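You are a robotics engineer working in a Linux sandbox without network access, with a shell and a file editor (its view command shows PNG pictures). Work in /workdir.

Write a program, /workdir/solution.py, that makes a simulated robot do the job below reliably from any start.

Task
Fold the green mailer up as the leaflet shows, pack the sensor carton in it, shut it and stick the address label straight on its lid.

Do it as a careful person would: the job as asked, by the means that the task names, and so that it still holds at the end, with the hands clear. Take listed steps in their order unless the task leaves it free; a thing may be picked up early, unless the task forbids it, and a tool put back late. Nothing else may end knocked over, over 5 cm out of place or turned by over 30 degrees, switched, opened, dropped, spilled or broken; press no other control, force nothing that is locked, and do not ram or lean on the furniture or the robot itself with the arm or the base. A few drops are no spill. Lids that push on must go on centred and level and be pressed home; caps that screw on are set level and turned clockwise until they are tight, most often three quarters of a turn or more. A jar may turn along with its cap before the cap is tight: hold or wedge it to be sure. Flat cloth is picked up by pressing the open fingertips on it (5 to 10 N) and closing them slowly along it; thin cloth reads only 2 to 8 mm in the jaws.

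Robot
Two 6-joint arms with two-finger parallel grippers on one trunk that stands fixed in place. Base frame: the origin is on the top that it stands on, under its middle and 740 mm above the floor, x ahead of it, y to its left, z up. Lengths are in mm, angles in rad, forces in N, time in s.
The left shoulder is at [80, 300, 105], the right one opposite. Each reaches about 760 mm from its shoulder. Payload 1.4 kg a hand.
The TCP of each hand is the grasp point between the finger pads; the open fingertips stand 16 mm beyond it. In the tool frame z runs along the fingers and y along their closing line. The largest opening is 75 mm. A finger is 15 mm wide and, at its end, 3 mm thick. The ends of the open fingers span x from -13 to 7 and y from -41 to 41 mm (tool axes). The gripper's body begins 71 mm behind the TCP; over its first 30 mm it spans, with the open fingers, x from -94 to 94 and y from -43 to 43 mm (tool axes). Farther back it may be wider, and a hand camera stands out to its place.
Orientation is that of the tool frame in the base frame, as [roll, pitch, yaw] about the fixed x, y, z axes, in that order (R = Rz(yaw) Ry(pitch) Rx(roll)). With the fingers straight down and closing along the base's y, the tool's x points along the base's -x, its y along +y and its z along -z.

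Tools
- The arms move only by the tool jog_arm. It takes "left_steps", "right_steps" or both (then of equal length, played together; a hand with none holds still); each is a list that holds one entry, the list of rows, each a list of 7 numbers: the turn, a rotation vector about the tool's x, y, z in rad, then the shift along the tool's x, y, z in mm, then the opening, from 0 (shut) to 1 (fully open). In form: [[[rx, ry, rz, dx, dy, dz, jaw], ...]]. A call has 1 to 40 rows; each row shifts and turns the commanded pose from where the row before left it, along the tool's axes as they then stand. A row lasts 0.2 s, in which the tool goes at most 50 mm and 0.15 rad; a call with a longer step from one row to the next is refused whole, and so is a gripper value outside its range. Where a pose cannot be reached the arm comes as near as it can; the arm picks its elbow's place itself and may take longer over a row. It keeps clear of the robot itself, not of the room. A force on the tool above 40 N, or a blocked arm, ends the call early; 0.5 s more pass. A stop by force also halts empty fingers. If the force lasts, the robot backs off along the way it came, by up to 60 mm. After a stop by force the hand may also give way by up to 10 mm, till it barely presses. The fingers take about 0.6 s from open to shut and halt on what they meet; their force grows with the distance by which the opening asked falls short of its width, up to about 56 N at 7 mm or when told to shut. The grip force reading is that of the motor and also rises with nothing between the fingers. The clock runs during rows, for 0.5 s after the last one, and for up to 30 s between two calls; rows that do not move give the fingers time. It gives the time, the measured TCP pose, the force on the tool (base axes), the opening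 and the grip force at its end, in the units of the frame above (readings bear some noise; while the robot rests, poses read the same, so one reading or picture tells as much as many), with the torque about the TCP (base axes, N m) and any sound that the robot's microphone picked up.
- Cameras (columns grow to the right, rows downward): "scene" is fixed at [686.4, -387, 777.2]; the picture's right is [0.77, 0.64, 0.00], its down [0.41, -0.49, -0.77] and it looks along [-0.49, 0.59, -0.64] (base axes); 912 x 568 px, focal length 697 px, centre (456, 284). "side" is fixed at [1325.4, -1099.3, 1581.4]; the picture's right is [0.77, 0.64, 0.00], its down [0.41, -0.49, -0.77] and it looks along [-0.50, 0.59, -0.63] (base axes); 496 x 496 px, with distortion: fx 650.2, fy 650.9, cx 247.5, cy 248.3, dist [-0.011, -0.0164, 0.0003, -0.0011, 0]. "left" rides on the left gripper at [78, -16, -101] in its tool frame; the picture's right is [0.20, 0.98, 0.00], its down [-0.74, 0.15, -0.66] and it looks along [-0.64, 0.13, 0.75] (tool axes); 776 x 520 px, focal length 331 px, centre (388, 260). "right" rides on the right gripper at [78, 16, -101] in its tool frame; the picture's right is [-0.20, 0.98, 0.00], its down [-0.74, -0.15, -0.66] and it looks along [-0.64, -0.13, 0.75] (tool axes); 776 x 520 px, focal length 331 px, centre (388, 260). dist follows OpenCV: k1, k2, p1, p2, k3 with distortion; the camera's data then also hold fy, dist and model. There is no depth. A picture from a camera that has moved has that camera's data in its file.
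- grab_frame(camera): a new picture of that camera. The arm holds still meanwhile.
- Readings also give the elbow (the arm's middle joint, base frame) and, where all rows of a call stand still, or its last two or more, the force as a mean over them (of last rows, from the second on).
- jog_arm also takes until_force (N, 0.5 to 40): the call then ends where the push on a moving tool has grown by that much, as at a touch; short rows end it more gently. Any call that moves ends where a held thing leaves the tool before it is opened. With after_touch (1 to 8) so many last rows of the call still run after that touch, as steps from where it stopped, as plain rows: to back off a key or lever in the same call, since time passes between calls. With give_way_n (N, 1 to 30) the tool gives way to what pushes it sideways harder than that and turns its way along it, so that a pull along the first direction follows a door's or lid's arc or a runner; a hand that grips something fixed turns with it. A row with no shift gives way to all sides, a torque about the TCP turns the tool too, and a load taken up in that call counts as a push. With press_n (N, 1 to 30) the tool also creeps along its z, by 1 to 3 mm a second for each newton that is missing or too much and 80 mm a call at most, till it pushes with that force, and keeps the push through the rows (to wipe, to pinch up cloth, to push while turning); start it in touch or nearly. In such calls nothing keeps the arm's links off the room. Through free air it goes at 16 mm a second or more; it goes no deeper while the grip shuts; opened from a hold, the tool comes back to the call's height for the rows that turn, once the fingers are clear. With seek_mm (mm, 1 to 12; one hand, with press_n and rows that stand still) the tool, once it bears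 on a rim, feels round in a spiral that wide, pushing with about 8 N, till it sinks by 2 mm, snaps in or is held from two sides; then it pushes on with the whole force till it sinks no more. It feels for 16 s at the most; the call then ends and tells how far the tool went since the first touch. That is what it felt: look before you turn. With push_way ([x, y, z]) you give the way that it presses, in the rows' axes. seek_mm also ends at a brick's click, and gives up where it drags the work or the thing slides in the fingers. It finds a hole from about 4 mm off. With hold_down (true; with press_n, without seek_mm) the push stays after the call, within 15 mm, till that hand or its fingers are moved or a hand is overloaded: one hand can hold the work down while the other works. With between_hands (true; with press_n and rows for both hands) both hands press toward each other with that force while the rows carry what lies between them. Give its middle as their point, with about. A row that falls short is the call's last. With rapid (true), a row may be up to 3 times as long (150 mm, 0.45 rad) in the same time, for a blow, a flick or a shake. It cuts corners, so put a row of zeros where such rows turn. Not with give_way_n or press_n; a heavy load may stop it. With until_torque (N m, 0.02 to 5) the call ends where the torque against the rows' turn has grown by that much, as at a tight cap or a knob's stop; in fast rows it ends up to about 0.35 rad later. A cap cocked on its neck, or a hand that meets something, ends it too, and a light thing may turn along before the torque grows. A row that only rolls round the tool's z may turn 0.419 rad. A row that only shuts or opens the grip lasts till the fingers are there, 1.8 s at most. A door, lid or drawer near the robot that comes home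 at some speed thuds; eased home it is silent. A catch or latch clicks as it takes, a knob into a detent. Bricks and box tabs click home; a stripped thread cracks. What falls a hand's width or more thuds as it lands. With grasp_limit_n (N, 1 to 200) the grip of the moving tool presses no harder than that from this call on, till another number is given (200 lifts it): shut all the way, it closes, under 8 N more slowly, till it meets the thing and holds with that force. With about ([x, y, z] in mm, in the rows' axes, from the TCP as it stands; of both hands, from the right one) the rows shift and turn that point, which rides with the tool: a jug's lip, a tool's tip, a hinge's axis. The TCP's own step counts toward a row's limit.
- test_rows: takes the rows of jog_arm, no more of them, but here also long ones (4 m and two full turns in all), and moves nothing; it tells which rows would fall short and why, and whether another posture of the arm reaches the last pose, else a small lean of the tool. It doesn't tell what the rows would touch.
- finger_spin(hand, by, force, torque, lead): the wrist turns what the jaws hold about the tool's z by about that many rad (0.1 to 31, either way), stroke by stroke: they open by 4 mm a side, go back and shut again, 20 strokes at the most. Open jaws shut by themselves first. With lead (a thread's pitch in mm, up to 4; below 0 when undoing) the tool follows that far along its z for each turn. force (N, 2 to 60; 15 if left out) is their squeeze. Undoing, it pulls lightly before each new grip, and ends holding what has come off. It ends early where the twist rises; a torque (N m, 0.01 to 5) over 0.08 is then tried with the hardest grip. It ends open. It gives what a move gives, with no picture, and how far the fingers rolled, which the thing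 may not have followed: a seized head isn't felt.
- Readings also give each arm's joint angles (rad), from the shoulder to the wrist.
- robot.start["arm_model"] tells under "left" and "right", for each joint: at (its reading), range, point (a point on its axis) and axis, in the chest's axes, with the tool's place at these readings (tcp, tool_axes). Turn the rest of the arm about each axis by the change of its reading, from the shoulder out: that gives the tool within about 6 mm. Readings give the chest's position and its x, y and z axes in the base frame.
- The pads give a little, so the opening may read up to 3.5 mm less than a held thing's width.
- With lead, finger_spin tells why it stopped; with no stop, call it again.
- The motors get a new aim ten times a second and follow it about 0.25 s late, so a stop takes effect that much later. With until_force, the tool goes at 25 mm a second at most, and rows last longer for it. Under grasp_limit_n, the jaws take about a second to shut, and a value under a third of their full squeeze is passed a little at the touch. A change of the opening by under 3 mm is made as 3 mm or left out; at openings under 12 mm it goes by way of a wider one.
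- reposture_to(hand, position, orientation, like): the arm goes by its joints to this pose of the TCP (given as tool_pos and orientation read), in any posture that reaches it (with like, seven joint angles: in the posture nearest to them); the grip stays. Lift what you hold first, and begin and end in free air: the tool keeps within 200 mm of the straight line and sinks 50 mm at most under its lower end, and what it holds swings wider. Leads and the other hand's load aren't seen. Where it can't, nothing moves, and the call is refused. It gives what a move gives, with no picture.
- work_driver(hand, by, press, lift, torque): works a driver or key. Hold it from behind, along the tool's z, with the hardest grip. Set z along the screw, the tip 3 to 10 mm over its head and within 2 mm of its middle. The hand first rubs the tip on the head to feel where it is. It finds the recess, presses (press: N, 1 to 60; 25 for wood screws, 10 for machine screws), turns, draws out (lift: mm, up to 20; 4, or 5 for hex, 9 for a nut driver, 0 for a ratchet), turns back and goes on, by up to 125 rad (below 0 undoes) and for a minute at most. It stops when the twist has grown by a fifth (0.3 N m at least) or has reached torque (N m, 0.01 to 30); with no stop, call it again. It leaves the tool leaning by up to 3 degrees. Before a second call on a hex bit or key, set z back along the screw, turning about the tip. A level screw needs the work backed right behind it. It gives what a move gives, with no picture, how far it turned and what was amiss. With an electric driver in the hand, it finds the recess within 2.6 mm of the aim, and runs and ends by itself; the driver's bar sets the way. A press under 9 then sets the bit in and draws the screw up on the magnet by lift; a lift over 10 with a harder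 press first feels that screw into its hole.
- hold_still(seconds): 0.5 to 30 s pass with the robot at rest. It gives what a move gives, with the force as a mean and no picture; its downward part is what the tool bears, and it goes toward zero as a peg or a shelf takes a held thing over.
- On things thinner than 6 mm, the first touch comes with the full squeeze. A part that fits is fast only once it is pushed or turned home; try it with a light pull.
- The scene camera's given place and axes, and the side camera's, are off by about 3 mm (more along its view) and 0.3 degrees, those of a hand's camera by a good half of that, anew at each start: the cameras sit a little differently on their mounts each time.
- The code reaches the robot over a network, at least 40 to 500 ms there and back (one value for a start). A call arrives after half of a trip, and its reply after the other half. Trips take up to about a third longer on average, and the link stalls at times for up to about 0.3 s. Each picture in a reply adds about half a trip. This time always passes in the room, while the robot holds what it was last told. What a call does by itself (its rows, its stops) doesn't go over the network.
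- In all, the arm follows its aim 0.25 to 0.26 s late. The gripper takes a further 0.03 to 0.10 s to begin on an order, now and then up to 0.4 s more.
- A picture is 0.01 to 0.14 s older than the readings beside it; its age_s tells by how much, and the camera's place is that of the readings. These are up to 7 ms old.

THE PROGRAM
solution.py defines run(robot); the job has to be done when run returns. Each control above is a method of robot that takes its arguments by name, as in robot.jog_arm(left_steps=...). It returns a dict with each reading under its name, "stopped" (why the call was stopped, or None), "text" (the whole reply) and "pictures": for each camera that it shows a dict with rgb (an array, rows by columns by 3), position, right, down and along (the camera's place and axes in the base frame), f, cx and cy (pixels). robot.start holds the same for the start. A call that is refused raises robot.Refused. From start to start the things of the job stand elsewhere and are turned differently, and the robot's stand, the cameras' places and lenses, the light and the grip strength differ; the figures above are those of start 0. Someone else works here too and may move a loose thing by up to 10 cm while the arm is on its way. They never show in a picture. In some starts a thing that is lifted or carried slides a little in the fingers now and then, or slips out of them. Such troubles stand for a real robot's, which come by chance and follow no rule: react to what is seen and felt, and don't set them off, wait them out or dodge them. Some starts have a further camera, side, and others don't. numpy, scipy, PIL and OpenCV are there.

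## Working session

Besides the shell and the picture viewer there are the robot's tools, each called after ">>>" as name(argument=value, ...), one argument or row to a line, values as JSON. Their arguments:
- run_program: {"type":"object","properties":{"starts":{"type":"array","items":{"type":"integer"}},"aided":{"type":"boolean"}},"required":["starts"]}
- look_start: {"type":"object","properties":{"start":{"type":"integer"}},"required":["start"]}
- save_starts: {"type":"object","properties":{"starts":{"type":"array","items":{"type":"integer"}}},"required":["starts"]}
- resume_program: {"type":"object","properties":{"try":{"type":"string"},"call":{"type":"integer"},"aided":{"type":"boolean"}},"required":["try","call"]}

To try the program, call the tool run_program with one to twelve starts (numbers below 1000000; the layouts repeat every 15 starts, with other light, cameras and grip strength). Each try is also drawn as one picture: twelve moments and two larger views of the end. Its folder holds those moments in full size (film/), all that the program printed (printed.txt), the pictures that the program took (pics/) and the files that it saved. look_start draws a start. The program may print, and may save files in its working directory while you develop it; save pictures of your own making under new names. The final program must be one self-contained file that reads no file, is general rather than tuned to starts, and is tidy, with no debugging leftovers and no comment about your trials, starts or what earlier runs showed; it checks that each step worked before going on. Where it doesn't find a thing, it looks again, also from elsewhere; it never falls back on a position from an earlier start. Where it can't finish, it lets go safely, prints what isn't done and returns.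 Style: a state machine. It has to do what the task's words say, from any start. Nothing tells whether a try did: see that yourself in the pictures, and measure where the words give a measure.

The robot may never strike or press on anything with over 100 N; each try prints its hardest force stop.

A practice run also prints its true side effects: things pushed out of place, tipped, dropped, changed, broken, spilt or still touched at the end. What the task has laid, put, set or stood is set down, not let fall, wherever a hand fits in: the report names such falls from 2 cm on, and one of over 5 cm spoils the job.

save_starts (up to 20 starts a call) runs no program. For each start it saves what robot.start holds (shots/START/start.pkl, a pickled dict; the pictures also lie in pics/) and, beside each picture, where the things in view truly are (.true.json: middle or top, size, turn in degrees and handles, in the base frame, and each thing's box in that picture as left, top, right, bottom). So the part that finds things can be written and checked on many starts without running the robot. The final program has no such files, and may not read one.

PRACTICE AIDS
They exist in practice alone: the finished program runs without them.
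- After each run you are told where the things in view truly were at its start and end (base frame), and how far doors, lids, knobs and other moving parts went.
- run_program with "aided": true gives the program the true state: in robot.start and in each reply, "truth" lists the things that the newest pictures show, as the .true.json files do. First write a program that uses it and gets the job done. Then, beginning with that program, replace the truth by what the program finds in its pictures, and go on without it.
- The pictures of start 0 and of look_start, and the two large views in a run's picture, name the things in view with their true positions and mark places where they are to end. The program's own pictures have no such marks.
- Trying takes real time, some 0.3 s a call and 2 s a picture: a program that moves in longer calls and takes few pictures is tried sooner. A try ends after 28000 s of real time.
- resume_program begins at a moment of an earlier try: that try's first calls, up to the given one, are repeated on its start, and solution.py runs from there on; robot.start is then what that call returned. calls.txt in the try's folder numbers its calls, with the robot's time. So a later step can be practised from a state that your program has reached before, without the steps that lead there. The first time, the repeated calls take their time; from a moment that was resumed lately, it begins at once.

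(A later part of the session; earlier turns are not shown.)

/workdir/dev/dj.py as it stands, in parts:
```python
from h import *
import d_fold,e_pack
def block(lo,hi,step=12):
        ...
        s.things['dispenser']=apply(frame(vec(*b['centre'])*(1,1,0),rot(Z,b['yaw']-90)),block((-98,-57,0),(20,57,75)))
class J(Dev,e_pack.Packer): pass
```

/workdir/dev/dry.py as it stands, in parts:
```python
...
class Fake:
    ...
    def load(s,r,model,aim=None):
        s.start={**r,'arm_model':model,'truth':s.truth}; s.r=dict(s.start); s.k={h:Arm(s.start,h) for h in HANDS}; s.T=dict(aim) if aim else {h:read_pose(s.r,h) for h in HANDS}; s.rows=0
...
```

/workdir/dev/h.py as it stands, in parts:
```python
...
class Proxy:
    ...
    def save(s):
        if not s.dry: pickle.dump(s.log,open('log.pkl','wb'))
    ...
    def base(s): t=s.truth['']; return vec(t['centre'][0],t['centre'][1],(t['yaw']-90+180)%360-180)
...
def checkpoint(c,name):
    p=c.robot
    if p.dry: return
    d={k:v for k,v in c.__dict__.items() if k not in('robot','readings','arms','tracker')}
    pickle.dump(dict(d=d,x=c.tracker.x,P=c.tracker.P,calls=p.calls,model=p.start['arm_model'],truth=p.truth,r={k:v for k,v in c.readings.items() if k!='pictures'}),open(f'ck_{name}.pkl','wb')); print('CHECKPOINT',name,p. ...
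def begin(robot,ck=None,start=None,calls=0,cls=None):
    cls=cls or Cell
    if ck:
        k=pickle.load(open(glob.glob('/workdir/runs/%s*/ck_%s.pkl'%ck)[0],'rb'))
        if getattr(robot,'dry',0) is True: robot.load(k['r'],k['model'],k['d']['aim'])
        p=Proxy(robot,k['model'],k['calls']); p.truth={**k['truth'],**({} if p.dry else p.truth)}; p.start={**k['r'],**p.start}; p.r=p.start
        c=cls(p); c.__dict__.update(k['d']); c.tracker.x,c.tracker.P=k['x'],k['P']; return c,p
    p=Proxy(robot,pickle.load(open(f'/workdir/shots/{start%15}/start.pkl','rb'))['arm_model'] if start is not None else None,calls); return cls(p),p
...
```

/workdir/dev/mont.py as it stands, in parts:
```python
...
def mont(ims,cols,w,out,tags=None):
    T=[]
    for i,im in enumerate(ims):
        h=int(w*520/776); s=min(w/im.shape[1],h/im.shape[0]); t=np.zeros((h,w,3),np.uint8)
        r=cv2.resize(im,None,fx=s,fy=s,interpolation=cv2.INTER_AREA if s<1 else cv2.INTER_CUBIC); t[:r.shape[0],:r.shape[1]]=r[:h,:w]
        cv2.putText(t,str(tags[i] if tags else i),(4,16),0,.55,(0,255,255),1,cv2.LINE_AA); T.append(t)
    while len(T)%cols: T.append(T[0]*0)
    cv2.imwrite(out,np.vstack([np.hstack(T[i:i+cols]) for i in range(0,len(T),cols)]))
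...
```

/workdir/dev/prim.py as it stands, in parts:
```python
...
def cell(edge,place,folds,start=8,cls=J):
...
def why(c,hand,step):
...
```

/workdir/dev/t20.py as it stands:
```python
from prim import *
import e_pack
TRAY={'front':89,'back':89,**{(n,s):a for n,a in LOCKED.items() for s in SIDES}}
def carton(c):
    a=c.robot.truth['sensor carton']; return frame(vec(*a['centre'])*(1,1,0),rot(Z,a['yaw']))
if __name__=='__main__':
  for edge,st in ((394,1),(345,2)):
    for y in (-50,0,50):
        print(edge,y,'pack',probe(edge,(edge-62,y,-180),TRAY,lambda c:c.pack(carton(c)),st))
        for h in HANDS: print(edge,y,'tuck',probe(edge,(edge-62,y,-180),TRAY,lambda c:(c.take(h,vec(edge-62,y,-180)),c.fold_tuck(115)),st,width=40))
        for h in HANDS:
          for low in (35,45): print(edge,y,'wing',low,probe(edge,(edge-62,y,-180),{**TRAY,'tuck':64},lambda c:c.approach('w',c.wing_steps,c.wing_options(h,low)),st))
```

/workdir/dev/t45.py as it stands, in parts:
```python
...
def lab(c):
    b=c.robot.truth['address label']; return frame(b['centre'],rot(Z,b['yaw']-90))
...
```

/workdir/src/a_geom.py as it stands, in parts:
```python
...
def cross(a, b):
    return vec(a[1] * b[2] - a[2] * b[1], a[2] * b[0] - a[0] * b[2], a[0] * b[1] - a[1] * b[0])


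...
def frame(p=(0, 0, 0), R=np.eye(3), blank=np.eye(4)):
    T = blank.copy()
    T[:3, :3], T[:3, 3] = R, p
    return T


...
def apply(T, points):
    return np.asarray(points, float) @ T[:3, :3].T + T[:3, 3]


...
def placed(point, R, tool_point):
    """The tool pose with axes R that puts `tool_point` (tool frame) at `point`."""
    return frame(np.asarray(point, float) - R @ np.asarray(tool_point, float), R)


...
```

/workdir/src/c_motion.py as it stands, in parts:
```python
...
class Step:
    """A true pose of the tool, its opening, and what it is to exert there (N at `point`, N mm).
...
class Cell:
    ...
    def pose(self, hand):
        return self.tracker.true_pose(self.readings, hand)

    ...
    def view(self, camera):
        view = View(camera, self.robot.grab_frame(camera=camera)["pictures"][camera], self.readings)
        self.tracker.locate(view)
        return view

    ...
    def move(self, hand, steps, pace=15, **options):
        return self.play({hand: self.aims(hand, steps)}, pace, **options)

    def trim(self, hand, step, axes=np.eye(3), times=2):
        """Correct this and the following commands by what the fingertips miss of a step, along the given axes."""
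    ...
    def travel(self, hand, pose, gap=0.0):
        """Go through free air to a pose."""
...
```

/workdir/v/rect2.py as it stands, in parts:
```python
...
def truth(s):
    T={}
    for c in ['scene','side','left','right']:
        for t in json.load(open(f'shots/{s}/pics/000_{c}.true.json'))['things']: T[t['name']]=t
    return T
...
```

```bash
cd /workdir; cat src/b_vision.py; cat dev/prim.py dev/t45.py dev/mont.py
```

```text
from a_geom import *


# ---------------------------------------------------------------- pictures

MAST = [(vec(0, 0, 0), 900 * Z, 24), (vec(0, 0, 0), 60 * Z, 52)]


class View:
    """A picture with the readings that belong to it."""

    def __init__(self, camera, picture, readings):
        self.camera, self.readings, self.rgb = camera, readings, picture["rgb"]
        self.f, self.centre = picture["f"], vec(picture["cx"], picture["cy"]) - 0.5
        self.given = frame(picture["position"],
                           orthonormal(np.column_stack([picture[k] for k in ("right", "down", "along")])))
        self.pose = self.given
        self.smooth = cv2.GaussianBlur(self.rgb.astype(np.float32), (0, 0), 0.8)
        r, g, b = np.moveaxis(self.smooth, 2, 0)
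        self.excess = np.minimum(g - r, 4 * (g - b) + 0.4 * g)
        self.green = self.excess / (g + r + 20)
        self.hidden = np.zeros(self.green.shape, np.uint8)

    def project(self, points):
        local = apply(inv(self.pose), points)
        return self.centre + self.f * local[..., :2] / np.maximum(local[..., 2:], 1e-3)

    def rays(self, pixels):
        flat = (np.asarray(pixels, float) - self.centre) / self.f
        return np.concatenate([flat, np.ones(flat.shape[:-1] + (1,))], -1) @ self.pose[:3, :3].T

    def on_level(self, pixels, height):
        rays = self.rays(pixels)
        return self.pose[:3, 3] + rays * ((height - self.pose[2, 3]) / rays[..., 2:])

    def inside(self, pixels, border=3):
        size = vec(*self.green.shape[::-1])
        return ((pixels > border) & (pixels < size - 1 - border)).all(-1)

    def sample(self, image, pixels):
        return map_coordinates(image, [pixels[..., 1], pixels[..., 0]], order=1, mode="nearest")

    def free(self, pixels):
        return self.inside(pixels) & (self.sample(self.hidden, pixels) == 0)

    def hide(self, hulls):
        """Mark what the given convex bodies cover."""
        self.hidden[:] = 0
        for hull in hulls:
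            depth = apply(inv(self.pose), hull)[:, 2] - 12
            near, far = hull[depth <= 0], hull[depth > 0]
            if not len(far):
                continue
            share = (depth[depth > 0][:, None] / (depth[depth > 0][:, None] - depth[depth <= 0]))[..., None]
            cuts = (far[:, None] * (1 - share) + near * share).reshape(-1, 3)
            pixels = np.clip(self.project(np.vstack([far, cuts])), -2e4, 2e4).astype(np.int32)
            cv2.fillConvexPoly(self.hidden, cv2.convexHull(pixels), 255)
        self.hidden = cv2.dilate(self.hidden, np.ones((7, 7), np.uint8))

    def from_above(self, xs, ys, height, image):
        """`image` laid out on a level plane (rows by x, columns by y), and where that is really seen."""
        grid = np.stack([*np.meshgrid(xs, ys, indexing="ij"), np.full((len(xs), len(ys)), height)], -1)
        pixels = self.project(grid).astype(np.float32)
        return cv2.remap(image, pixels[..., 0], pixels[..., 1], cv2.INTER_LINEAR), self.free(pixels)

    def green_ends(self, pixels, normals, reach):
        """How far along each normal the green ends, nearest first; nan where it doesn't within reach."""
        steps = np.arange(-np.ceil(reach.max()) - 4, np.ceil(reach.max()) + 4.1, 1.0)
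        line = pixels[:, None] + normals[:, None] * steps[:, None]
        excess, green, free = self.sample(self.excess, line), self.sample(self.green, line), self.free(line)
        fall = excess[:, 1:-3] - excess[:, 3:-1]
        before, peak, after = fall[:, :-2], fall[:, 1:-1], fall[:, 2:]
        within = green[:, :-6]
        beyond = np.minimum(np.minimum(green[:, 4:-2], green[:, 5:-1]), green[:, 6:])
        good = ((peak >= before) & (peak > after) & (peak > 0.2 * excess[:, :-6]) & (within > 0.05)
                & (beyond < 0.5 * within) & free[:, :-6] & free[:, 6:])
        where = steps[3:-3] + 0.5 * (before - after) / np.minimum(before - 2 * peak + after, -1e-6)
        distance = np.where(good & (np.abs(where) < reach[:, None]), np.abs(where), np.inf)
        nearest = distance.argmin(1)[:, None]
        return np.where(np.isfinite(distance.min(1)), np.take_along_axis(where, nearest, 1)[:, 0], np.nan)


def find_table_edge(view):
    """How far ahead the table ends: the strongest change of colour along a line across the robot's front."""
    xs, ys = np.arange(250, 600, 2.0), np.arange(-450, 650, 5.0)
    colours, seen = view.from_above(xs, ys, 0, np.log(view.smooth + 15))
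    seen &= view.from_above(xs, ys, 0, view.green)[0] < 0.04
    scores = np.zeros(len(xs))
    for i in range(10, len(xs) - 10):
        usable = seen[i - 10:i + 11].all(0)
        if usable.sum() > 25:
            scores[i] = min(np.linalg.norm(np.median(colours[i - k, usable] - colours[i + k, usable], 0))
                            for k in (2, 5, 10))
    return xs[np.flatnonzero(scores > 0.6 * scores.max())[0]] + 2, scores.max()


def read_pose(readings, hand):
    return frame(readings[hand + "_tool_pos"],
                 Rotation.from_euler("xyz", readings[hand + "_orientation"]).as_matrix())


def read_joints(readings, hand):
    return np.array(readings[hand + "_joint angles"])[JOINTS]


class Tracker:
    """One Gaussian estimate of the arms' and cameras' errors and of the mailer's place and folds.

    Each picture updates it by fitting the cut edges of the mailer's panels to where the green ends.
    """

    def __init__(self, arms):
        self.arms, self.slots, mean, spread = arms, {}, [], []

        def add(name, sigmas, values=0.0):
            self.slots[name] = slice(len(mean), len(mean) + len(sigmas))
            mean.extend(np.broadcast_to(values, len(sigmas)))
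            spread.extend(sigmas)

        for hand in HANDS:
            add((hand, "zero"), [0.012, 0.012, 0.012, 0.04, 0.04, 0.04])
            add((hand, "flex"), [1e-6, 0.002, 0.002, 0.006, 0.006, 1e-6], [0, 0.001, 0.001, 0.012, 0.012, 0])
            add((hand, "stand"), [5, 5, 2.5])
            add((hand, "mount"), [1.0, 1.0, 1.3, 0.003, 0.003, 0.003])
        add(("scene", "mount"), [4, 4, 7, 0.007, 0.007, 0.007])
        add("jitter", [1e-3] * 6)
        add("base", [30, 30, 10])
        for name in CREASES:
            add(name, [0.2])
        self.x, self.P = np.array(mean, float), np.diag(np.square(spread))

    def __getitem__(self, name):
        return self.x[self.slots[name]]

    def reset(self, name, value, sigma):
        slot = self.slots[name]
        self.x[slot] = value
        self.P[slot, :] = self.P[:, slot] = 0
        self.P[slot, slot] = np.diag(np.broadcast_to(np.square(sigma), len(self[name])))

    def loosen(self, name, sigma):
        slot = self.slots[name]
        self.P[slot, slot] += np.diag(np.broadcast_to(np.square(sigma), len(self[name])))

    def sigma(self, name):
        return np.sqrt(np.diag(self.P)[self.slots[name]])

    def angle(self, name):
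        return self[name][0]

    def base(self):
        x, y, yaw = self["base"]
        return frame((x, y, 0), rot(Z, yaw))

    def frames(self):
        return panel_frames(self.base(), {name: self.angle(name) for name in CREASES})

    def joint_errors(self, hand, q):
        return self[hand, "zero"] + self[hand, "flex"] * self.arms[hand].weight_torques(q)

    def true_joints(self, readings, hand):
        q = self.arms[hand].solve(read_pose(readings, hand))
        q = read_joints(readings, hand) if q is None else q
        return q + self.joint_errors(hand, q)

    def true_pose(self, readings, hand):
        return frame(self[hand, "stand"]) @ self.arms[hand].pose(self.true_joints(readings, hand))

    def true_chain(self, hand, q):
        """Like Arm.chain, but where the arm truly is at joint readings q."""
        tool, points, axes = self.arms[hand].chain(q + self.joint_errors(hand, q))
        return frame(self[hand, "stand"]) @ tool, points + self[hand, "stand"], axes

    def joints_for(self, hand, T):
        """The joint readings at which the tool truly has pose T; None if there are none."""
        q = self.arms[hand].solve(frame(-self[hand, "stand"]) @ T)
        q = None if q is None else q - self.joint_errors(hand, q)
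        return q if self.arms[hand].margin(q) > 0 else None

    def locate(self, view):
        """Set the view's camera pose; give how it moves (shift, turn about the origin) with the state."""
        twists = np.zeros((6, len(self.x)))
        camera, pose = view.camera, view.given
        if camera in HANDS:
            q = self.true_joints(view.readings, camera)
            tool, points, axes = self.arms[camera].chain(q)
            pose = frame(self[camera, "stand"]) @ tool @ inv(read_pose(view.readings, camera)) @ pose
            joints = np.vstack([np.cross(points, axes).T, axes.T])
            twists[:, self.slots[camera, "zero"]] = joints
            twists[:, self.slots[camera, "flex"]] = joints * self.arms[camera].weight_torques(q)
            twists[:3, self.slots[camera, "stand"]] = np.eye(3)
        for name in ((camera, "mount"), "jitter"):
            pose = pose @ frame(self[name][:3], rotv(self[name][3:]))
            R = pose[:3, :3]
            twists[:, self.slots[name]] = np.block([[R, np.cross(pose[:3, 3], R.T).T], [np.zeros((3, 3)), R]])
        view.pose = pose
        return twists

    def hide_robot(self, view):
        hulls = []
        capsules = list(MAST)
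        for hand, arm in self.arms.items():
            tool, points, _ = arm.chain(self.true_joints(view.readings, hand))
            stand = self[hand, "stand"]
            parts, links = arm.hand_parts(view.readings[hand + "_finger_gap"]), arm.links(points + stand)
            if hand == view.camera:
                parts, links = parts[:5], links[:2]
            hulls += [apply(tool, part.corners) + stand for part in parts]
            capsules += links
        view.hide(hulls + [np.vstack([a + BALL * r, b + BALL * r]) for a, b, r in capsules])

    def edges(self, view, twists):
        """The cut edges that should show: pixels, outward normals, slopes by the state, panel names."""
        frames, eye = self.frames(), view.pose[:3, 3]
        spots, alongs, outs, beyonds, owners = [], [], [], [], []
        for i, (name, panel) in enumerate(PANELS.items()):
            T = frames[name]
            face = CARD if apply(inv(T), eye)[2] > CARD / 2 else 0.0
            spots.append(apply(T, panel.spots + face * Z))
            beyonds.append(apply(T, panel.spots + (CARD - face) * Z))
            outs.append(panel.normals @ T[:3, :3].T)
            alongs.append(np.cross(panel.normals, Z) @ T[:3, :3].T)
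            owners.append(np.full(len(panel.spots), i))
        spots, alongs, outs, beyonds, owners = map(np.concatenate, (spots, alongs, outs, beyonds, owners))
        pixels = view.project(spots)
        tangents = view.project(spots + alongs * 0.1) - pixels
        normals = tangents[:, ::-1] * (1, -1) / (np.linalg.norm(tangents, axis=1)[:, None] + 1e-9)
        spread = ((view.project(spots + outs * 0.1) - pixels) * normals).sum(1) * 10
        normals *= np.where(spread < 0, -1, 1)[:, None]
        cut_width = ((view.project(beyonds) - pixels) * normals).sum(1)
        local = apply(inv(view.pose), spots)
        keep = view.free(pixels) & (local[:, 2] > 25) & (np.abs(spread) > 0.15 * view.f / local[:, 2])
        for offset in (-3, 0, 5, 2):
            hits = panels_hit(frames, eye, eye + view.rays(pixels + offset * normals) * local[:, 2:])
            others = np.array([np.where(owners == i, np.inf, t) for i, t in enumerate(hits.values())]).min(0)
            keep &= others > 1 + (4 if offset > 0 else -1) / local[:, 2].clip(1)
        keep &= np.isinf(others) | (cut_width > 1.5)
        spots, pixels, normals, local, owners = (a[keep] for a in (spots, pixels, normals, local, owners))
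        pull = np.c_[normals, -(normals * local[:, :2]).sum(1) / local[:, 2]] * view.f / local[:, 2:]
        pull = pull @ view.pose[:3, :3].T
        wrench = np.c_[pull, np.cross(spots, pull)]
        slopes = -wrench @ twists

        def turning(point, axis):
            return np.radians(wrench @ np.r_[np.cross(point, axis), axis])

        slopes[:, self.slots["base"]] = np.c_[pull[:, :2], turning(frames["base"][:3, 3], Z)]
        names = list(PANELS)
        for i, name in enumerate(names):
            while name != "base":
                T, panel = frames[name], PANELS[name]
                slopes[owners == i, self.slots[name].start] = turning(
                    apply(T, panel.crease), T[:3, :3] @ panel.axis)[owners == i]
                name = panel.parent
        return pixels, normals, slopes, owners

    def fit(self, view, prior):
        """Pull the state onto the edges in the view; give the information gained and the edges' misses."""
        stiffness = np.linalg.inv(self.P)
        for share in (1, 1, 0.7, 0.5, 0.35, 0.25, 0.15, 0.1, 0.05, 0, 0, 0):
            pixels, normals, slopes, owners = self.edges(view, self.locate(view))
            if not len(pixels):
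                return stiffness, np.zeros(0), owners
            reach = np.clip(share * 2.5 * np.sqrt(((slopes @ self.P) * slopes).sum(1)), 0, 70) + 3.5
            misses = view.green_ends(pixels, normals, reach)
            found = np.isfinite(misses)
            miss = np.nan_to_num(misses)
            weights = found / (1 + (miss / (reach / 3.5)) ** 2) / (1.5 ** 2 + (reach / 6) ** 2)
            information = stiffness + slopes.T @ (slopes * weights[:, None])
            self.x += np.linalg.solve(information, slopes.T @ (weights * miss) - stiffness @ (self.x - prior))
        return information, misses, owners

    def update(self, view, tries=1):
        """Take a view in. Gives, for each panel, how many edge spots matched and how many should have."""
        self.reset("jitter", 0, [0.5, 0.5, 0.5, 0.002, 0.002, 0.002] if view.camera in HANDS
                   else [0.3, 0.3, 0.3, 0.0003, 0.0003, 0.0003])
        prior, random, results = self.x.copy(), np.random.default_rng(0), []
        self.locate(view)
        self.hide_robot(view)
        for attempt in range(tries):
            self.x = prior + (attempt > 0) * np.linalg.cholesky(self.P) @ random.standard_normal(len(prior))
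            information, misses, owners = self.fit(view, prior)
            matched = np.abs(np.nan_to_num(misses, nan=9)) < 1.8
            score = matched.sum() - 0.5 * (~matched).sum() - (self.x - prior) @ np.linalg.solve(self.P, self.x - prior)
            results.append((score, self.x, information, matched, owners))
            if matched.size and matched.mean() > 0.9:
                break
        _, self.x, information, matched, owners = max(results, key=lambda result: result[0])
        if matched.sum() >= 20 and matched.mean() > 0.6:
            P = np.linalg.inv(information)
            self.P = (P + P.T) / 2
        else:
            self.x, matched = prior, matched & False
        self.locate(view)
        return {name: vec(matched[owners == i].sum(), (owners == i).sum()) for i, name in enumerate(PANELS)}

    def search_blank(self, view):
        """Find the flat blank anywhere on the table; give the share of it that is seen green."""
        self.locate(view)
        self.hide_robot(view)
        cell, half = 5.0, 60
        xs, ys = np.arange(-250, 800, cell), np.arange(-700, 900, cell)
        green, seen = view.from_above(xs, ys, CARD, view.green)
        evidence = np.where(seen, np.where(green > 0.06, 1, -0.6), 0).astype(np.float32)
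        best = (-np.inf,)
        for yaw in range(0, 360, 3):
            shape = np.zeros((2 * half + 1, 2 * half + 1), np.float32)
            for panel in PANELS.values():
                corners = (panel.corners @ rot(Z, yaw)[:2, :2].T / cell + half)[:, ::-1]
                cv2.fillConvexPoly(shape, np.round(corners * 16).astype(np.int32), 1, shift=4)
            scores = cv2.matchTemplate(evidence, shape, cv2.TM_CCORR) / shape.sum()
            i, j = np.unravel_index(scores.argmax(), scores.shape)
            best = max(best, (scores[i, j], xs[i + half], ys[j + half], (yaw + 180) % 360 - 180))
        self.reset("base", best[1:], [8, 8, 3])
        return best[0]
"""offline feasibility: a cell with a made-up state"""
from dj import *
from d_fold import *
import dry,io,contextlib
def cell(edge,place,folds,start=8,cls=J):
    c,p=begin(dry.fake(f's{start}'),cls=cls); c.truth_things(); c.table_edge=edge; t=c.tracker
    for h in HANDS: t.reset((h,'flex'),0,1e-6)
    t.reset('base',place,1)
    for n,a in folds.items(): t.reset(n,a,1)
    for h in HANDS:
        c.aim[h]=PARKING[h]; r=p.robot.r; p.robot.T[h]=PARKING[h]; r[h+'_joint angles']=np.insert(c.parking[h],2,0); r[h+'_tool_pos']=PARKING[h][:3,3]; r[h+'_orientation']=Rotation.from_matrix(PARKING[h][:3,:3]).as_euler('xyz')
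    c.readings=p.robot.r
    return c
class Stop(Exception): pass
def fmt(d): return str(d).replace('np.float64','').replace(' ','')
def setq(c,h,step):
    r=c.robot.robot.r; c.aim[h]=step.pose; c.robot.robot.T[h]=step.pose; r[h+'_joint angles']=np.insert(c.planned_joints(h,step),2,0); r[h+'_tool_pos']=step.pose[:3,3]; r[h+'_orientation']=Rotation.from_matrix(step.pose[:3,:3]).as_euler('xyz'); r[h+'_finger_gap']=3; c.readings=r
class Probe(J):
    out=''; detail=False
    def approach(s,what,steps_of,options):
        r=s.ranked(steps_of,options,1)
        hold=what.startswith(('take','hold','brace'))
        if s.detail and not(hold and r): explain(s,steps_of,options)
        s.out+=' '.join(f'{s.rate(h,steps_of(*d),-99):.0f} {h[0]} {fmt(d)[:s.width]}' for _,h,d in r) or '--'
        if hold and r:
            _,h,d=r[0]; st=list(steps_of(*d))[-1]; setq(s,h,st); s.holding[h]=lambda:0; s.out+=' || '
            if what.startswith('take'): B=st.frames['base']; s.tracker['base'][:]=(*B[:2,3],np.degrees(np.arctan2(B[1,0],B[0,0]))); s.tracker.reset('front',89,1); raise Held()
            if what.startswith('brace'): raise Held()
            return h,d
        raise Stop()
    def move(s,*a,**k): pass
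    def trace(s,*a): pass
    def take(s,*a):
        try: J.take(s,*a)
        except Held: pass
    def brace(s,*a):
        try: super().brace(*a)
        except Held: pass
class Held(Exception): pass
def probe(edge,place,folds,f,start=8,detail=False,width=50):
    c=cell(edge,place,folds,start,Probe); t0=time.time(); c.detail=detail; c.width=width
    try: f(c)
    except Stop: pass
    except Failed as e: c.out+=str(e)
    return f'{c.out} [{time.time()-t0:.1f}s]'
PN=['tipA','tipB','rootA','rootB','rail','motor','stalk','cam']
def why(c,hand,step):
    q=c.planned_joints(hand,step)
    if q is None: return -99,'far'
    arm=c.arms[hand]; mm=np.minimum(q-arm.limits[:,0],arm.limits[:,1]-q); res=[(np.degrees(mm.min())-3,'j%d'%mm.argmin())]
    tool,pts,_=c.tracker.true_chain(hand,q); fr=step.frames or c.tracker.frames(); o=opposite(hand); oth=step.beside and (c.planned_joints(o,step.beside),step.beside.gap)
    if oth and oth[0] is None: return -99,'o.far'
    ob=Obstacles(c,hand,step.frames,oth,step.touch)
    for pn,part in list(zip(PN,arm.hand_parts(step.gap)))[2:]:
        res.append((ob.over_table(apply(tool,part.cloud))+2,pn+'/table'))
        for n,P in PANELS.items():
            if n not in step.touch: res.append((part.distance(apply(inv(tool)@fr[n],P.cloud))+.5,pn+'/'+ab(n)))
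        for n,cl in c.things.items():
            if n not in step.touch: res.append((part.distance(apply(inv(tool),cl))+.5,pn+'/'+n))
    for i,l in enumerate(arm.links(pts)[1:]): res.append((min(capsule_distance(ob.cloud,*l),ob.over_table(l[1])-l[2])+2,'link%d'%(i+1)))
    res.append((ob.clearances(q,step.gap)[2]+.1,'robot'))
    o=opposite(hand)
    if o in c.holding or oth:
        To=c.tracker.true_chain(o,oth[0] if oth else c.joints(o))[0]
        for pn,part in zip(PN,arm.hand_parts(step.gap)):
            for on,op in zip(PN,c.arms[o].hand_parts(oth[1] if oth else c.gap(o))): res.append((part.distance(apply(inv(tool)@To,op.cloud))/2.5-2,pn+'/o.'+on))
    return min(res)
def explain(c,steps_of,options,n=4):
    out=[]
    for b,h,d in options:
        st=list(steps_of(*d))
        if h is None:
            print('   ',d,line(c,st)); continue
        out.append((min(c.rate(h,[s],-40) for s in st),h,d,st))
    for r,h,d,st in sorted(out,key=lambda o:-o[0])[:n]: print('    ',h[0],''.join(fmt(d).split())[:40],' '.join('%.0f:%s'%w if w[0]<12 else '.' for w in (why(c,h,s) for s in st)))

def line(c,st,h=None): return ' '.join('%.0f:%s'%w if w[0]<12 else '.' for w in (why(c,h,s) if h else min((lambda w:(w[0],k[0]+'.'+w[1]))(why(c,k,s[k])) for k in HANDS) for s in st))
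from t20 import *
def lab(c):
    b=c.robot.truth['address label']; return frame(b['centre'],rot(Z,b['yaw']-90))
def gripl(L,lean,bend,flip,across=0,depth=14,back=0,gap=0):
    along=vec(-cos(lean),sin(lean),0); closing=flip*Z
    T=L@turn_about(vec(20,0,0),Y,-bend)@placed((47-depth,across,0),np.array([cross(closing,along),closing,along]).T,TIP)
    return Step(T@frame(-back*Z),gap)
if __name__=='__main__':
  for st in (1,5,11):
    c=cell(394,(332,0,-180),{**TRAY,'lid':90,'tuck':90,('wing',1):89,('wing',-1):89},st,Probe); L=lab(c); print(st,L[:3,3],c.arms[LEFT].limits.round(2).tolist() if st==1 else '')
    for lean in (0,30,45,60,75,90):
        print(' lean',lean,end=': ')
        for bend in (0,20,40,60,80):
            print('%.0f:%s'%max(why(c,LEFT,gripl(L,lean,bend,f,-10,gap=16)) for f in SIDES),end='  ')
        print()
import sys,pickle,cv2,numpy as np,glob
def mont(ims,cols,w,out,tags=None):
    T=[]
    for i,im in enumerate(ims):
        h=int(w*520/776); s=min(w/im.shape[1],h/im.shape[0]); t=np.zeros((h,w,3),np.uint8)
        r=cv2.resize(im,None,fx=s,fy=s,interpolation=cv2.INTER_AREA if s<1 else cv2.INTER_CUBIC); t[:r.shape[0],:r.shape[1]]=r[:h,:w]
        cv2.putText(t,str(tags[i] if tags else i),(4,16),0,.55,(0,255,255),1,cv2.LINE_AA); T.append(t)
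    while len(T)%cols: T.append(T[0]*0)
    cv2.imwrite(out,np.vstack([np.hstack(T[i:i+cols]) for i in range(0,len(T),cols)]))
def last(k=-1): return sorted(glob.glob('/workdir/runs/*'))[k]
def load(d=None):
    d=d or last()
    if not d.startswith('/'): d=glob.glob(f'/workdir/runs/{d}*')[0]
    return pickle.load(open(d+'/log.pkl','rb'))
if __name__=='__main__':
    a=sys.argv[1:]; L=load(a[0] if a and a[0]!='-' else None)
    cols=int(a[1]) if len(a)>1 else 3; w=int(a[2]) if len(a)>2 else 500
    idx=eval(a[3]) if len(a)>3 else range(len(L))
    mont([np.ascontiguousarray(L[i]['pic']['rgb'][...,::-1]) for i in idx],cols,w,'/workdir/v/m.png',[f"{i} {L[i]['tag']}" for i in idx])
```

View /workdir/start0/pics/000_scene.png

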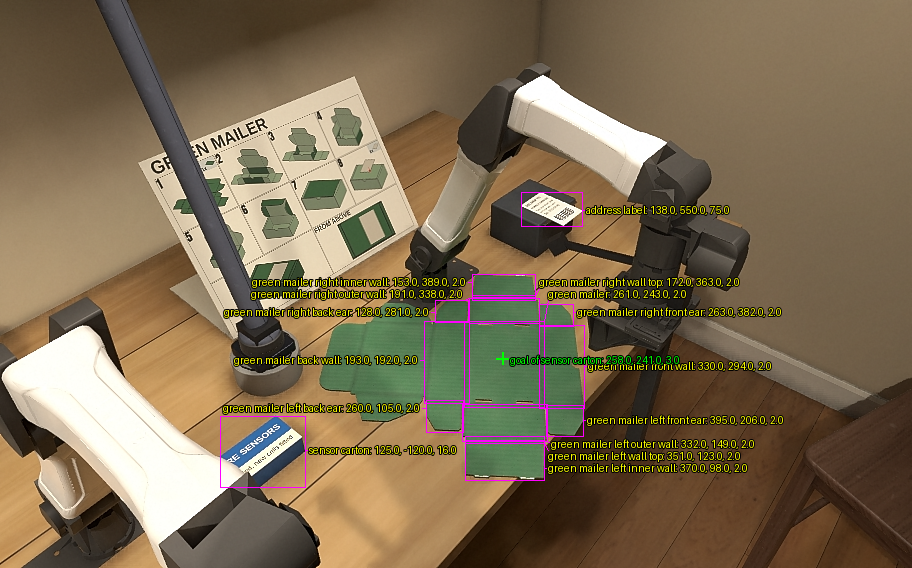

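```bash
cd /workdir; cat dev/t20.py | head -8; cat > src/f_label.py <<'EOF'
from e_pack import *


# ---------------------------------------------------------------- the label
# Label frame: origin in its middle, x toward the end that juts over the feeder, z out of the printed face.

LABEL = vec(94, 62)
JUTS = 27      # mm of the label that are clear of the feeder
PINCH = 14     # mm from its end at which the fingertips take it


class Labeller(Packer):
    """Ways to take the label from its feeder and to stick it on the lid."""

    def pinching_label(self, label, hold, free, bend, rise, gap=0.0, back=0.0):
        """`free` mm of the label, up to the fingertips, rise from its plane; the fingers slope by `bend`."""
        lean, flip, across = hold
        along, closing = vec(-cos(lean), sin(lean), 0), flip * Z
        R = rot(Y, -bend) @ np.array([cross(closing, along), closing, along]).T
        point = vec(LABEL[0] / 2 - PINCH - free, across, 0) + free * vec(cos(rise), 0, sin(rise))
        return Step(label @ placed(point, R, TIP - flip * Y * gap / 2 + back * Z), gap)

    def peeling_steps(self, label, hold, bend):
        slope = vec(cos(bend), 0, sin(bend))

        def under(rise, gap, slack=0.0, back=0.0):
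            step = self.pinching_label(label, hold, 0, bend, 0, gap, back)
            end = (JUTS - 3) * vec(cos(rise) - 1, 0, sin(rise)) + PINCH * (X - slope) + slack * cross(Y, slope)
            step.pose = frame(label[:3, :3] @ end) @ step.pose
            return step

        return [under(0, 34, 9, 50), under(0, 34, 9), under(0, 30), under(bend / 3, 24), under(0.7 * bend, 16),
                under(0.7 * bend, 0), *(self.pinching_label(label, hold, free, bend, bend) for free in (25, 50, 80, 110))]
EOF
sed -i 's/^import d_fold,e_pack/import d_fold,e_pack,f_label/; s/class J(Dev,e_pack.Packer)/class J(Dev,f_label.Labeller)/' dev/dj.py
cat > dev/t46.py <<'EOF'
from t45 import *
for st in (1,5,11):
    c=cell(394,(332,0,-180),{**TRAY,'lid':90,'tuck':90,('wing',1):89,('wing',-1):89},st,Probe); L=lab(c); print(st,L[:3,3])
    for lean,bend in ((45,40),(45,55),(30,60),(30,75),(60,30),(15,80),(0,90)):
        for f in SIDES:
            print(' ',lean,bend,f,' '.join('%.0f:%s'%why(c,LEFT,s) for s in c.peeling_steps(L,(lean,f,0),bend)))
EOF
cd dev; python3 t46.py; python3 -c "
import json,glob
t=json.load(open(glob.glob('/workdir/shots/1/pics/*scene*.true.json')[0])); t=t['things'] if isinstance(t,dict) else t
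for x in t:
    if 'label' in x['name'] or 'carton' in x['name'] or 'feed' in x['name']: print(x)
"
```

```text
from prim import *
import e_pack
TRAY={'front':89,'back':89,**{(n,s):a for n,a in LOCKED.items() for s in SIDES}}
def carton(c):
    a=c.robot.truth['sensor carton']; return frame(vec(*a['centre'])*(1,1,0),rot(Z,a['yaw']))
if __name__=='__main__':
  for edge,st in ((394,1),(345,2)):
    for y in (-50,0,50):
1 [124. 554.  75.]
  45 40 1 10:j3 21:rootA/dispenser 21:rootA/dispenser 22:j4 22:j4 22:j4 22:j4 22:j4 22:j4 20:j3
  45 40 -1 6:j5 -15:j5 -16:j5 -16:j5 -16:j5 -14:j5 -16:j5 -18:j5 -20:j5 -22:j5
  45 55 1 23:j3 18:rootA/dispenser 18:rootA/dispenser 22:rootA/dispenser 24:rootA/dispenser 24:rootA/dispenser 28:j2 30:j2 32:j1 29:j3
  45 55 -1 -0:j5 -22:j5 -23:j5 -23:j5 -23:j5 -21:j5 -24:j5 -28:j5 -32:j5 -37:j5
  30 60 1 15:j3 22:rootA/dispenser 22:rootA/dispenser 25:rootA/dispenser 27:rootA/dispenser 27:j3 25:j3 22:j3 18:j3 14:j3
  30 60 -1 -7:j5 -18:j5 -20:j5 -19:j5 -20:j5 -18:j5 -21:j5 -24:j5 -28:j5 -33:j5
  30 75 1 26:j3 16:rootA/dispenser 16:rootA/dispenser 23:rootA/dispenser 27:rootA/dispenser 27:rootA/dispenser 33:j3 29:j3 24:j3 19:j3
  30 75 -1 -15:j5 -24:j5 -26:j5 -26:j5 -27:j5 -25:j5 -30:j5 -35:j5 -42:j5 -50:j5
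  60 30 1 12:j4 10:j4 10:j4 10:j4 10:j4 10:j4 10:j4 10:j4 10:j4 10:j4
  60 30 -1 10:rail/table -39:j5 -41:j5 -41:j5 -40:j5 -38:j5 -40:j5 -42:j5 -45:j5 -47:j5
  15 80 1 17:j3 19:rootA/dispenser 19:rootA/dispenser 26:rootA/dispenser 25:j3 25:j3 21:j3 17:j3 11:j3 6:j3
  15 80 -1 -24:j5 -28:j5 -30:j5 -30:j5 -31:j5 -29:j5 -34:j5 -39:j5 -47:j5 -54:j5
  0 90 1 8:j3 20:rootA/dispenser 20:rootA/dispenser 17:j3 15:j3 15:j3 11:j3 6:j3 -1:j3 -8:j3
  0 90 -1 -38:j5 -38:j5 -40:j5 -40:j5 -41:j5 -39:j5 -45:j5 -51:j5 -59:j5 -63:j5
5 [141. 542.  75.]
  45 40 1 5:j3 21:rootA/dispenser 21:rootA/dispenser 23:j4 23:j4 23:j4 22:j3 19:j3 16:j3 13:j3
  45 40 -1 6:j3 -7:j5 -8:j5 -7:j5 -7:j5 -6:j5 -7:j5 -9:j5 -10:j5 -12:j5
  45 55 1 18:j3 18:rootA/dispenser 18:rootA/dispenser 22:rootA/dispenser 24:rootA/dispenser 24:rootA/dispenser 30:rootA/dispenser 30:j3 27:j3 23:j3
  45 55 -1 6:j5 -13:j5 -15:j5 -15:j5 -15:j5 -13:j5 -16:j5 -19:j5 -23:j5 -27:j5
  30 60 1 12:j3 22:rootA/dispenser 22:rootA/dispenser 25:rootA/dispenser 24:j3 24:j3 22:j3 18:j3 14:j3 11:j3
  30 60 -1 -2:j5 -13:j5 -14:j5 -14:j5 -14:j5 -13:j5 -15:j5 -18:j5 -22:j5 -26:j5
  30 75 1 24:j3 16:rootA/dispenser 16:rootA/dispenser 23:rootA/dispenser 27:rootA/dispenser 27:rootA/dispenser 31:j3 27:j3 22:j3 17:j3
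  30 75 -1 -9:j5 -19:j5 -20:j5 -20:j5 -21:j5 -19:j5 -24:j5 -28:j5 -35:j5 -43:j5
  60 30 1 6:j3 10:j4 10:j4 10:j4 10:j4 10:j4 10:j4 10:j4 9:j4 9:j4
  60 30 -1 8:j3 -19:j5 -21:j5 -21:j5 -20:j5 -18:j5 -20:j5 -22:j5 -24:j5 -26:j5
  15 80 1 16:j3 19:rootA/dispenser 19:rootA/dispenser 25:j3 24:j3 24:j3 20:j3 16:j3 10:j3 5:j3
  15 80 -1 -19:j5 -24:j5 -25:j5 -25:j5 -26:j5 -24:j5 -29:j5 -34:j5 -41:j5 -49:j5
  0 90 1 9:j3 20:rootA/dispenser 20:rootA/dispenser 17:j3 15:j3 15:j3 11:j3 6:j3 -1:j3 -8:j3
  0 90 -1 -34:j5 -34:j5 -36:j5 -36:j5 -37:j5 -35:j5 -41:j5 -47:j5 -55:j5 -64:j5
11 [ 84. 590.  75.]
  45 40 1 22:j4 21:rootA/dispenser 21:rootA/dispenser 23:j2 23:j2 23:j2 24:j2 25:j4 25:j4 26:j4
  45 40 -1 -23:j5 -53:j5 -55:j5 -55:j5 -55:j5 -52:j5 -55:j5 -58:j5 -61:j5 -64:j5
  45 55 1 25:j2 18:rootA/dispenser 18:rootA/dispenser 20:j2 21:j2 21:j2 22:j2 24:j2 27:j1 25:j1
  45 55 -1 -32:j5 -53:j5 -55:j5 -55:j5 -55:j5 -53:j5 -57:j5 -61:j5 -65:j5 -60:j5
  30 60 1 27:j3 22:rootA/dispenser 22:rootA/dispenser 25:rootA/dispenser 27:rootA/dispenser 27:rootA/dispenser 33:rootA/dispenser 33:j3 29:j3 25:j3
  30 60 -1 -29:j5 -41:j5 -43:j5 -42:j5 -43:j5 -41:j5 -45:j5 -49:j5 -54:j5 -59:j5
  30 75 1 34:j3 16:rootA/dispenser 16:rootA/dispenser 23:rootA/dispenser 27:rootA/dispenser 27:rootA/dispenser 35:rootA/dispenser 35:j1 31:j3 26:j3
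  30 75 -1 -38:j5 -45:j5 -47:j5 -47:j5 -48:j5 -46:j5 -51:j5 -57:j5 -64:j5 -59:j5
  60 30 1 10:j4 1:j2 1:j2 2:j2 2:j2 2:j2 3:j2 3:j2 5:j2 6:j2
  60 30 -1 -51:j5 -33:j5 -32:j5 -32:j5 -32:j5 -34:j5 -33:j5 -31:j5 -30:j5 -29:j5
  15 80 1 20:j3 19:rootA/dispenser 19:rootA/dispenser 26:rootA/dispenser 28:j3 28:j3 25:j3 20:j3 14:j3 8:j3
  15 80 -1 -42:j5 -45:j5 -47:j5 -47:j5 -48:j5 -46:j5 -51:j5 -57:j5 -64:j5 -60:j5
  0 90 1 7:j3 19:j3 19:j3 16:j3 14:j3 14:j3 10:j3 4:j3 -3:j3 -11:j3
  0 90 -1 -52:j5 -52:j5 -53:j5 -54:j5 -55:j5 -53:j5 -59:j5 -65:j5 -59:j5 -52:j5
{'name': 'sensor carton', 'centre': [136.0, -116.0, 16.0], 'size': [115.0, 56.0, 32.0], 'yaw': 91.0, 'tilt': 0, 'foot_top_z': [0.0, 32.0], 'box': [377, 207, 428, 258]}
{'name': 'address label', 'centre': [124.0, 554.0, 75.0], 'size': [62.0, 94.0, 0.0], 'yaw': 91.0, 'tilt': 0, 'foot_top_z': [74.0, 76.0], 'box': [564, 454, 679, 530]}
```

```bash
cd /workdir/dev; cat > t47.py <<'EOF'
from t45 import *
for edge in (394,345):
  for y in (0,60,120):
    c=cell(edge,(edge-62 if edge>360 else 300,y,-180),{**TRAY,'lid':90,'tuck':90,('wing',1):89,('wing',-1):89},1,Probe); print(edge,y)
    for turn in (0,180):
        G=c.tracker.base()@frame((1,20,59),rot(Z,turn))
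        print(' turn',turn,'|'.join(' '.join('%.0f:%s'%why(c,LEFT,c.pinching_label(G,(45,1,0),free,bend,rise)) for free,rise in ((10,20),(70,40))) for bend in (0,15,30,45,60,80)))
EOF
python3 t47.py
cat > exp.py <<'EOF'
from dj import *
from f_label import *
CK=('052_start1','shut')
def lt(c,tag):
    t=c.robot.truth['address label']; print('  L',tag,t['centre'],t['yaw'],t['tilt'],t.get('foot_top_z'),t['size'],'tip',apply(c.pose(LEFT),TIP),vec(*c.readings['left_contact_force']).round(),c.gap(LEFT))
def go(c,p):
    b=p.truth['address label']; L=frame(b['centre'],rot(Z,b['yaw']-90))
    st=c.peeling_steps(L,(45,1,0),55)
    c.travel(LEFT,st[0].pose,34); c.trim(LEFT,st[0]); c.view(LEFT); c.view('scene'); lt(c,'near'); checkpoint(c,'near')
    c.move(LEFT,st[1:2],10); c.trim(LEFT,st[1]); c.view(LEFT); c.view('scene'); lt(c,'under')
    c.move(LEFT,st[2:5],4); c.view(LEFT); c.view('scene'); lt(c,'scooped')
    c.move(LEFT,st[5:6],4,grasp_limit_n=30); c.view(LEFT); lt(c,'shut')
    for s in st[6:]:
        c.move(LEFT,[s],6); c.view(LEFT); c.view('scene'); lt(c,'peel')
    checkpoint(c,'label')
def run(robot):
    c,p=begin(robot,ck=CK,cls=J)
    try: go(c,p)
    finally: p.save()
EOF
python3 dry.py 052
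```

```text
394 0
 turn 0 -24:j3 -7:j3|-4:j2 -0:j2|1:j2 7:j2|7:rootB/TU 17:j2|10:rootB/LI 27:j2|15:rootB/LI 42:j2
 turn 180 -99:far -99:far|-99:far -99:far|-99:far -99:far|-99:far -99:far|-99:far -99:far|-99:far -99:far
394 60
 turn 0 -42:j3 -16:j3|-16:j2 -12:j2|-10:j2 -2:j2|-0:j2 9:j2|10:rootB/LI 20:j2|15:rootB/LI 36:j2
 turn 180 -99:far -99:far|-99:far -99:far|-99:far -99:far|-99:far -99:far|-99:far -99:far|-99:far -99:far
394 120
 turn 0 -76:j3 -30:j3|-28:j2 -20:j2|-18:j2 -9:j2|-7:j2 3:j2|5:j2 15:j2|15:rootB/LI 32:j2
 turn 180 -99:far -99:far|-99:far -99:far|-99:far -99:far|-99:far -99:far|-99:far -99:far|-37:j3 -45:j3
345 0
 turn 0 -26:j3 -9:j3|-6:j2 -3:j2|-1:j2 5:j2|7:j2 14:j2|10:rootB/LI 24:j2|15:rootB/LI 37:j2
 turn 180 -99:far -99:far|-99:far -99:far|-99:far -99:far|-99:far -99:far|-99:far -99:far|-99:far -99:far
345 60
 turn 0 -47:j3 -19:j3|-19:j2 -14:j2|-13:j2 -5:j2|-3:j2 5:j2|7:j2 16:j2|15:rootB/LI 30:j2
 turn 180 -99:far -99:far|-99:far -99:far|-99:far -99:far|-99:far -99:far|-99:far -99:far|-99:far -99:far
345 120
 turn 0 -94:j3 -46:j3|-32:j2 -23:j2|-21:j2 -11:j2|-10:j2 0:j2|1:j2 12:j2|15:rootB/LI 27:j2
 turn 180 -99:far -99:far|-99:far -99:far|-99:far -99:far|-99:far -99:far|-99:far -99:far|-31:j3 -38:j3
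  L near [124.0, 554.0, 75.0] 91.0 0 [74.0, 76.0] [62.0, 94.0, 0.0] tip [177.4 519.6  97.1] [-0. -1. -0.] 34.0
  L under [124.0, 554.0, 75.0] 91.0 0 [74.0, 76.0] [62.0, 94.0, 0.0] tip [156.5 554.6  68.1] [-0. -1. -0.] 34.0
  L scooped [124.0, 554.0, 75.0] 91.0 0 [74.0, 76.0] [62.0, 94.0, 0.0] tip [151.3 554.5  83.1] [-0. -1. -0.] 16.0
  L shut [124.0, 554.0, 75.0] 91.0 0 [74.0, 76.0] [62.0, 94.0, 0.0] tip [157.8 554.6  78.5] [-0. -1. -0.] 2.4
  L peel [124.0, 554.0, 75.0] 91.0 0 [74.0, 76.0] [62.0, 94.0, 0.0] tip [146.4 554.4  95.5] [-0. -1. -0.] 2.4
  L peel [124.0, 554.0, 75.0] 91.0 0 [74.0, 76.0] [62.0, 94.0, 0.0] tip [135.7 554.2 116. ] [-0. -1. -0.] 2.4
  L peel [124.0, 554.0, 75.0] 91.0 0 [74.0, 76.0] [62.0, 94.0, 0.0] tip [122.9 554.  140.5] [-0. -1. -0.] 2.4
  L peel [124.0, 554.0, 75.0] 91.0 0 [74.0, 76.0] [62.0, 94.0, 0.0] tip [110.2 553.8 165.1] [-0. -1. -0.] 2.4
dry ok, robot s 14.8 cpu 0.3
```

>>> resume_program(
  try="052_start1",
  call=384,
  aided=true,
)

```text
start 1: the program ran to its end; ended at 1014 s after 27 calls; force stops 0; side effects: post label is still touched; picture: runs/053_start1/film.png
truly, at the start (base frame, mm): green mailer middle [199.0, 242.0, 2.0], turned 103.0 degrees; sensor carton middle [136.0, -116.0, 16.0], turned 91.0 degrees; green mailer inside top [195.0, 241.0, 3.0], turned 103.0 degrees; address label middle [124.0, 554.0, 75.0], turned 91.0 degrees; green mailer front wall middle [282.0, 262.0, 2.0], turned to 0.0 degrees (shut 90.0, open 0.0); green mailer right front ear middle [256.0, 368.0, 2.0], turned to -0.0 degrees (shut 90.0, open 0.0); green mailer left front ear middle [307.0, 154.0, 2.0], turned to -0.0 degrees (shut 90.0, open 0.0); green mailer right outer wall middle [172.0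, 356.0, 2.0], turned to -0.0 degrees (shut 90.0, open 0.0); green mailer left outer wall middle [226.0, 127.0, 2.0], turned to -0.0 degrees (shut 90.0, open 0.0); green mailer right wall top middle [164.0, 388.0, 2.0], turned to 0.0 degrees (shut 90.0, open 0.0); green mailer left wall top middle [234.0, 96.0, 2.0], turned to 0.0 degrees (shut 90.0, open 0.0); green mailer right inner wall middle [157.0, 418.0, 2.0], turned to 0.0 degrees (shut 90.0, open 0.0); green mailer left inner wall middle [241.0, 65.0, 2.0], turned to 0.0 degrees (shut 90.0, open 0.0); green mailer back wall middle [116.0, 222.0, 2.0], turned to -0.0 degrees (shut 90.0, open 0.0); green mailer right back ear middle [92.0, 329.0, 2.0], turned to 0.0 degrees (shut 90.0, open 0.0); green mailer left back ear middle [143.0, 115.0, 2.0], turned to 0.0 degrees (shut 90.0, open 0.0)
truly, at the end (base frame, mm): green mailer middle [307.0, 42.0, 2.0], turned -85.0 degrees; address label middle [99.0, 544.0, 122.0], turned 90.0 degrees; label feeder middle [88.0, 554.0, 38.0], turned 91.0 degrees; green mailer right wall top middle [315.0, -43.0, 59.0], turned to 93.3 degrees (shut 90.0, open 0.0); green mailer right outer wall middle [316.0, -46.0, 31.0], turned to 89.5 degrees (shut 90.0, open 0.0); green mailer right inner wall middle [315.0, -39.0, 31.0], turned to 86.1 degrees (shut 90.0, open 0.0); green mailer right lid wing middle [315.0, -35.0, 36.0], turned to 88.8 degrees (shut 90.0, open 0.0)
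truly, parts that move: green mailer front wall turns from 90 (shut) to 0 (open) degrees: 0 at the start, 0 to 89.1 on the way, 89.1 at the end; green mailer right front ear turns from 90 (shut) to 0 (open) degrees: -0 at the start, -0 to 89.5 on the way, 89.5 at the end; green mailer left front ear turns from 90 (shut) to 0 (open) degrees: -0 at the start, -0 to -0 on the way, -0 at the end; green mailer right outer wall turns from 90 (shut) to 0 (open) degrees: -0 at the start, -0 to 89.5 on the way, 89.5 at the end; green mailer left outer wall turns from 90 (shut) to 0 (open) degrees: -0 at the start, -0 to 89.5 on the way, 89.5 at the end; green mailer right wall top turns from 90 (shut) to 0 (open) degrees: 0 at the start, 0 to 93.6 on the way, 93.3 at the end; green mailer left wall top turns from 90 (shut) to 0 (open) degrees: 0 at the start, 0 to 93.8 on the way, 93.7 at the end; green mailer right inner wall turns from 90 (shut) to 0 (open) degrees: 0 at the start, 0 to 86.1 on the way, 86.1 at the end
  L near [124.0, 554.0, 75.0] 91.0 0 [74.0, 76.0] [62.0, 94.0, 0.0] tip [176.4 519.9  97.5] [ 1.  1. -1.] 34.1
CHECKPOINT near 389
  L under [124.0, 554.0, 75.0] 91.0 0 [74.0, 76.0] [62.0, 94.0, 0.0] tip [157.  561.4  75. ] [1. 2. 6.] 34.4
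  L scooped [123.0, 554.0, 82.0] 91.0 0 [75.0, 88.0] [62.0, 94.0, 0.0] tip [148.2 555.   80.9] [0. 1. 2.] 16.4
  L shut [125.0, 554.0, 88.0] 92.0 22 [75.0, 101.0] [62.0, 94.0, 0.0] tip [149.5 555.   85.3] [-0. -0.  8.] 0.3
  L peel [122.0, 551.0, 89.0] 91.0 2 [75.0, 103.0] [62.0, 94.0, 0.0] tip [146.5 551.9  87.2] [2. 2. 0.] 0.3
  L peel [110.0, 544.0, 95.0] 91.0 20 [75.0, 115.0] [62.0, 94.0, 0.0] tip [133.1 545.2  99.2] [-0. -1. -0.] 0.3
  L peel [102.0, 545.0, 108.0] 91.0 43 [75.0, 141.0] [62.0, 94.0, 0.0] tip [120.7 545.3 124.9] [-0. -0. -0.] 0.3
  L peel [99.0, 544.0, 122.0] 90.0 61 [80.0, 165.0] [62.0, 94.0, 0.0] tip [106.9 544.3 148.9] [0. 0. 0.] 0.3
CHECKPOINT label 411
```

```bash
cd /workdir/dev; python3 - <<'EOF'
import mont,cv2,numpy as np
L=mont.load('053'); ims=[]
for l in L:
    im=l['pic']['rgb'][...,::-1]
    if l['cam']=='scene': im=im[330:568,500:860]
    else: im=im[60:460,100:700]
    ims.append(np.ascontiguousarray(im))
mont.mont(ims,4,420,'/workdir/v/m.png')
EOF
```

```text
(no output)
```

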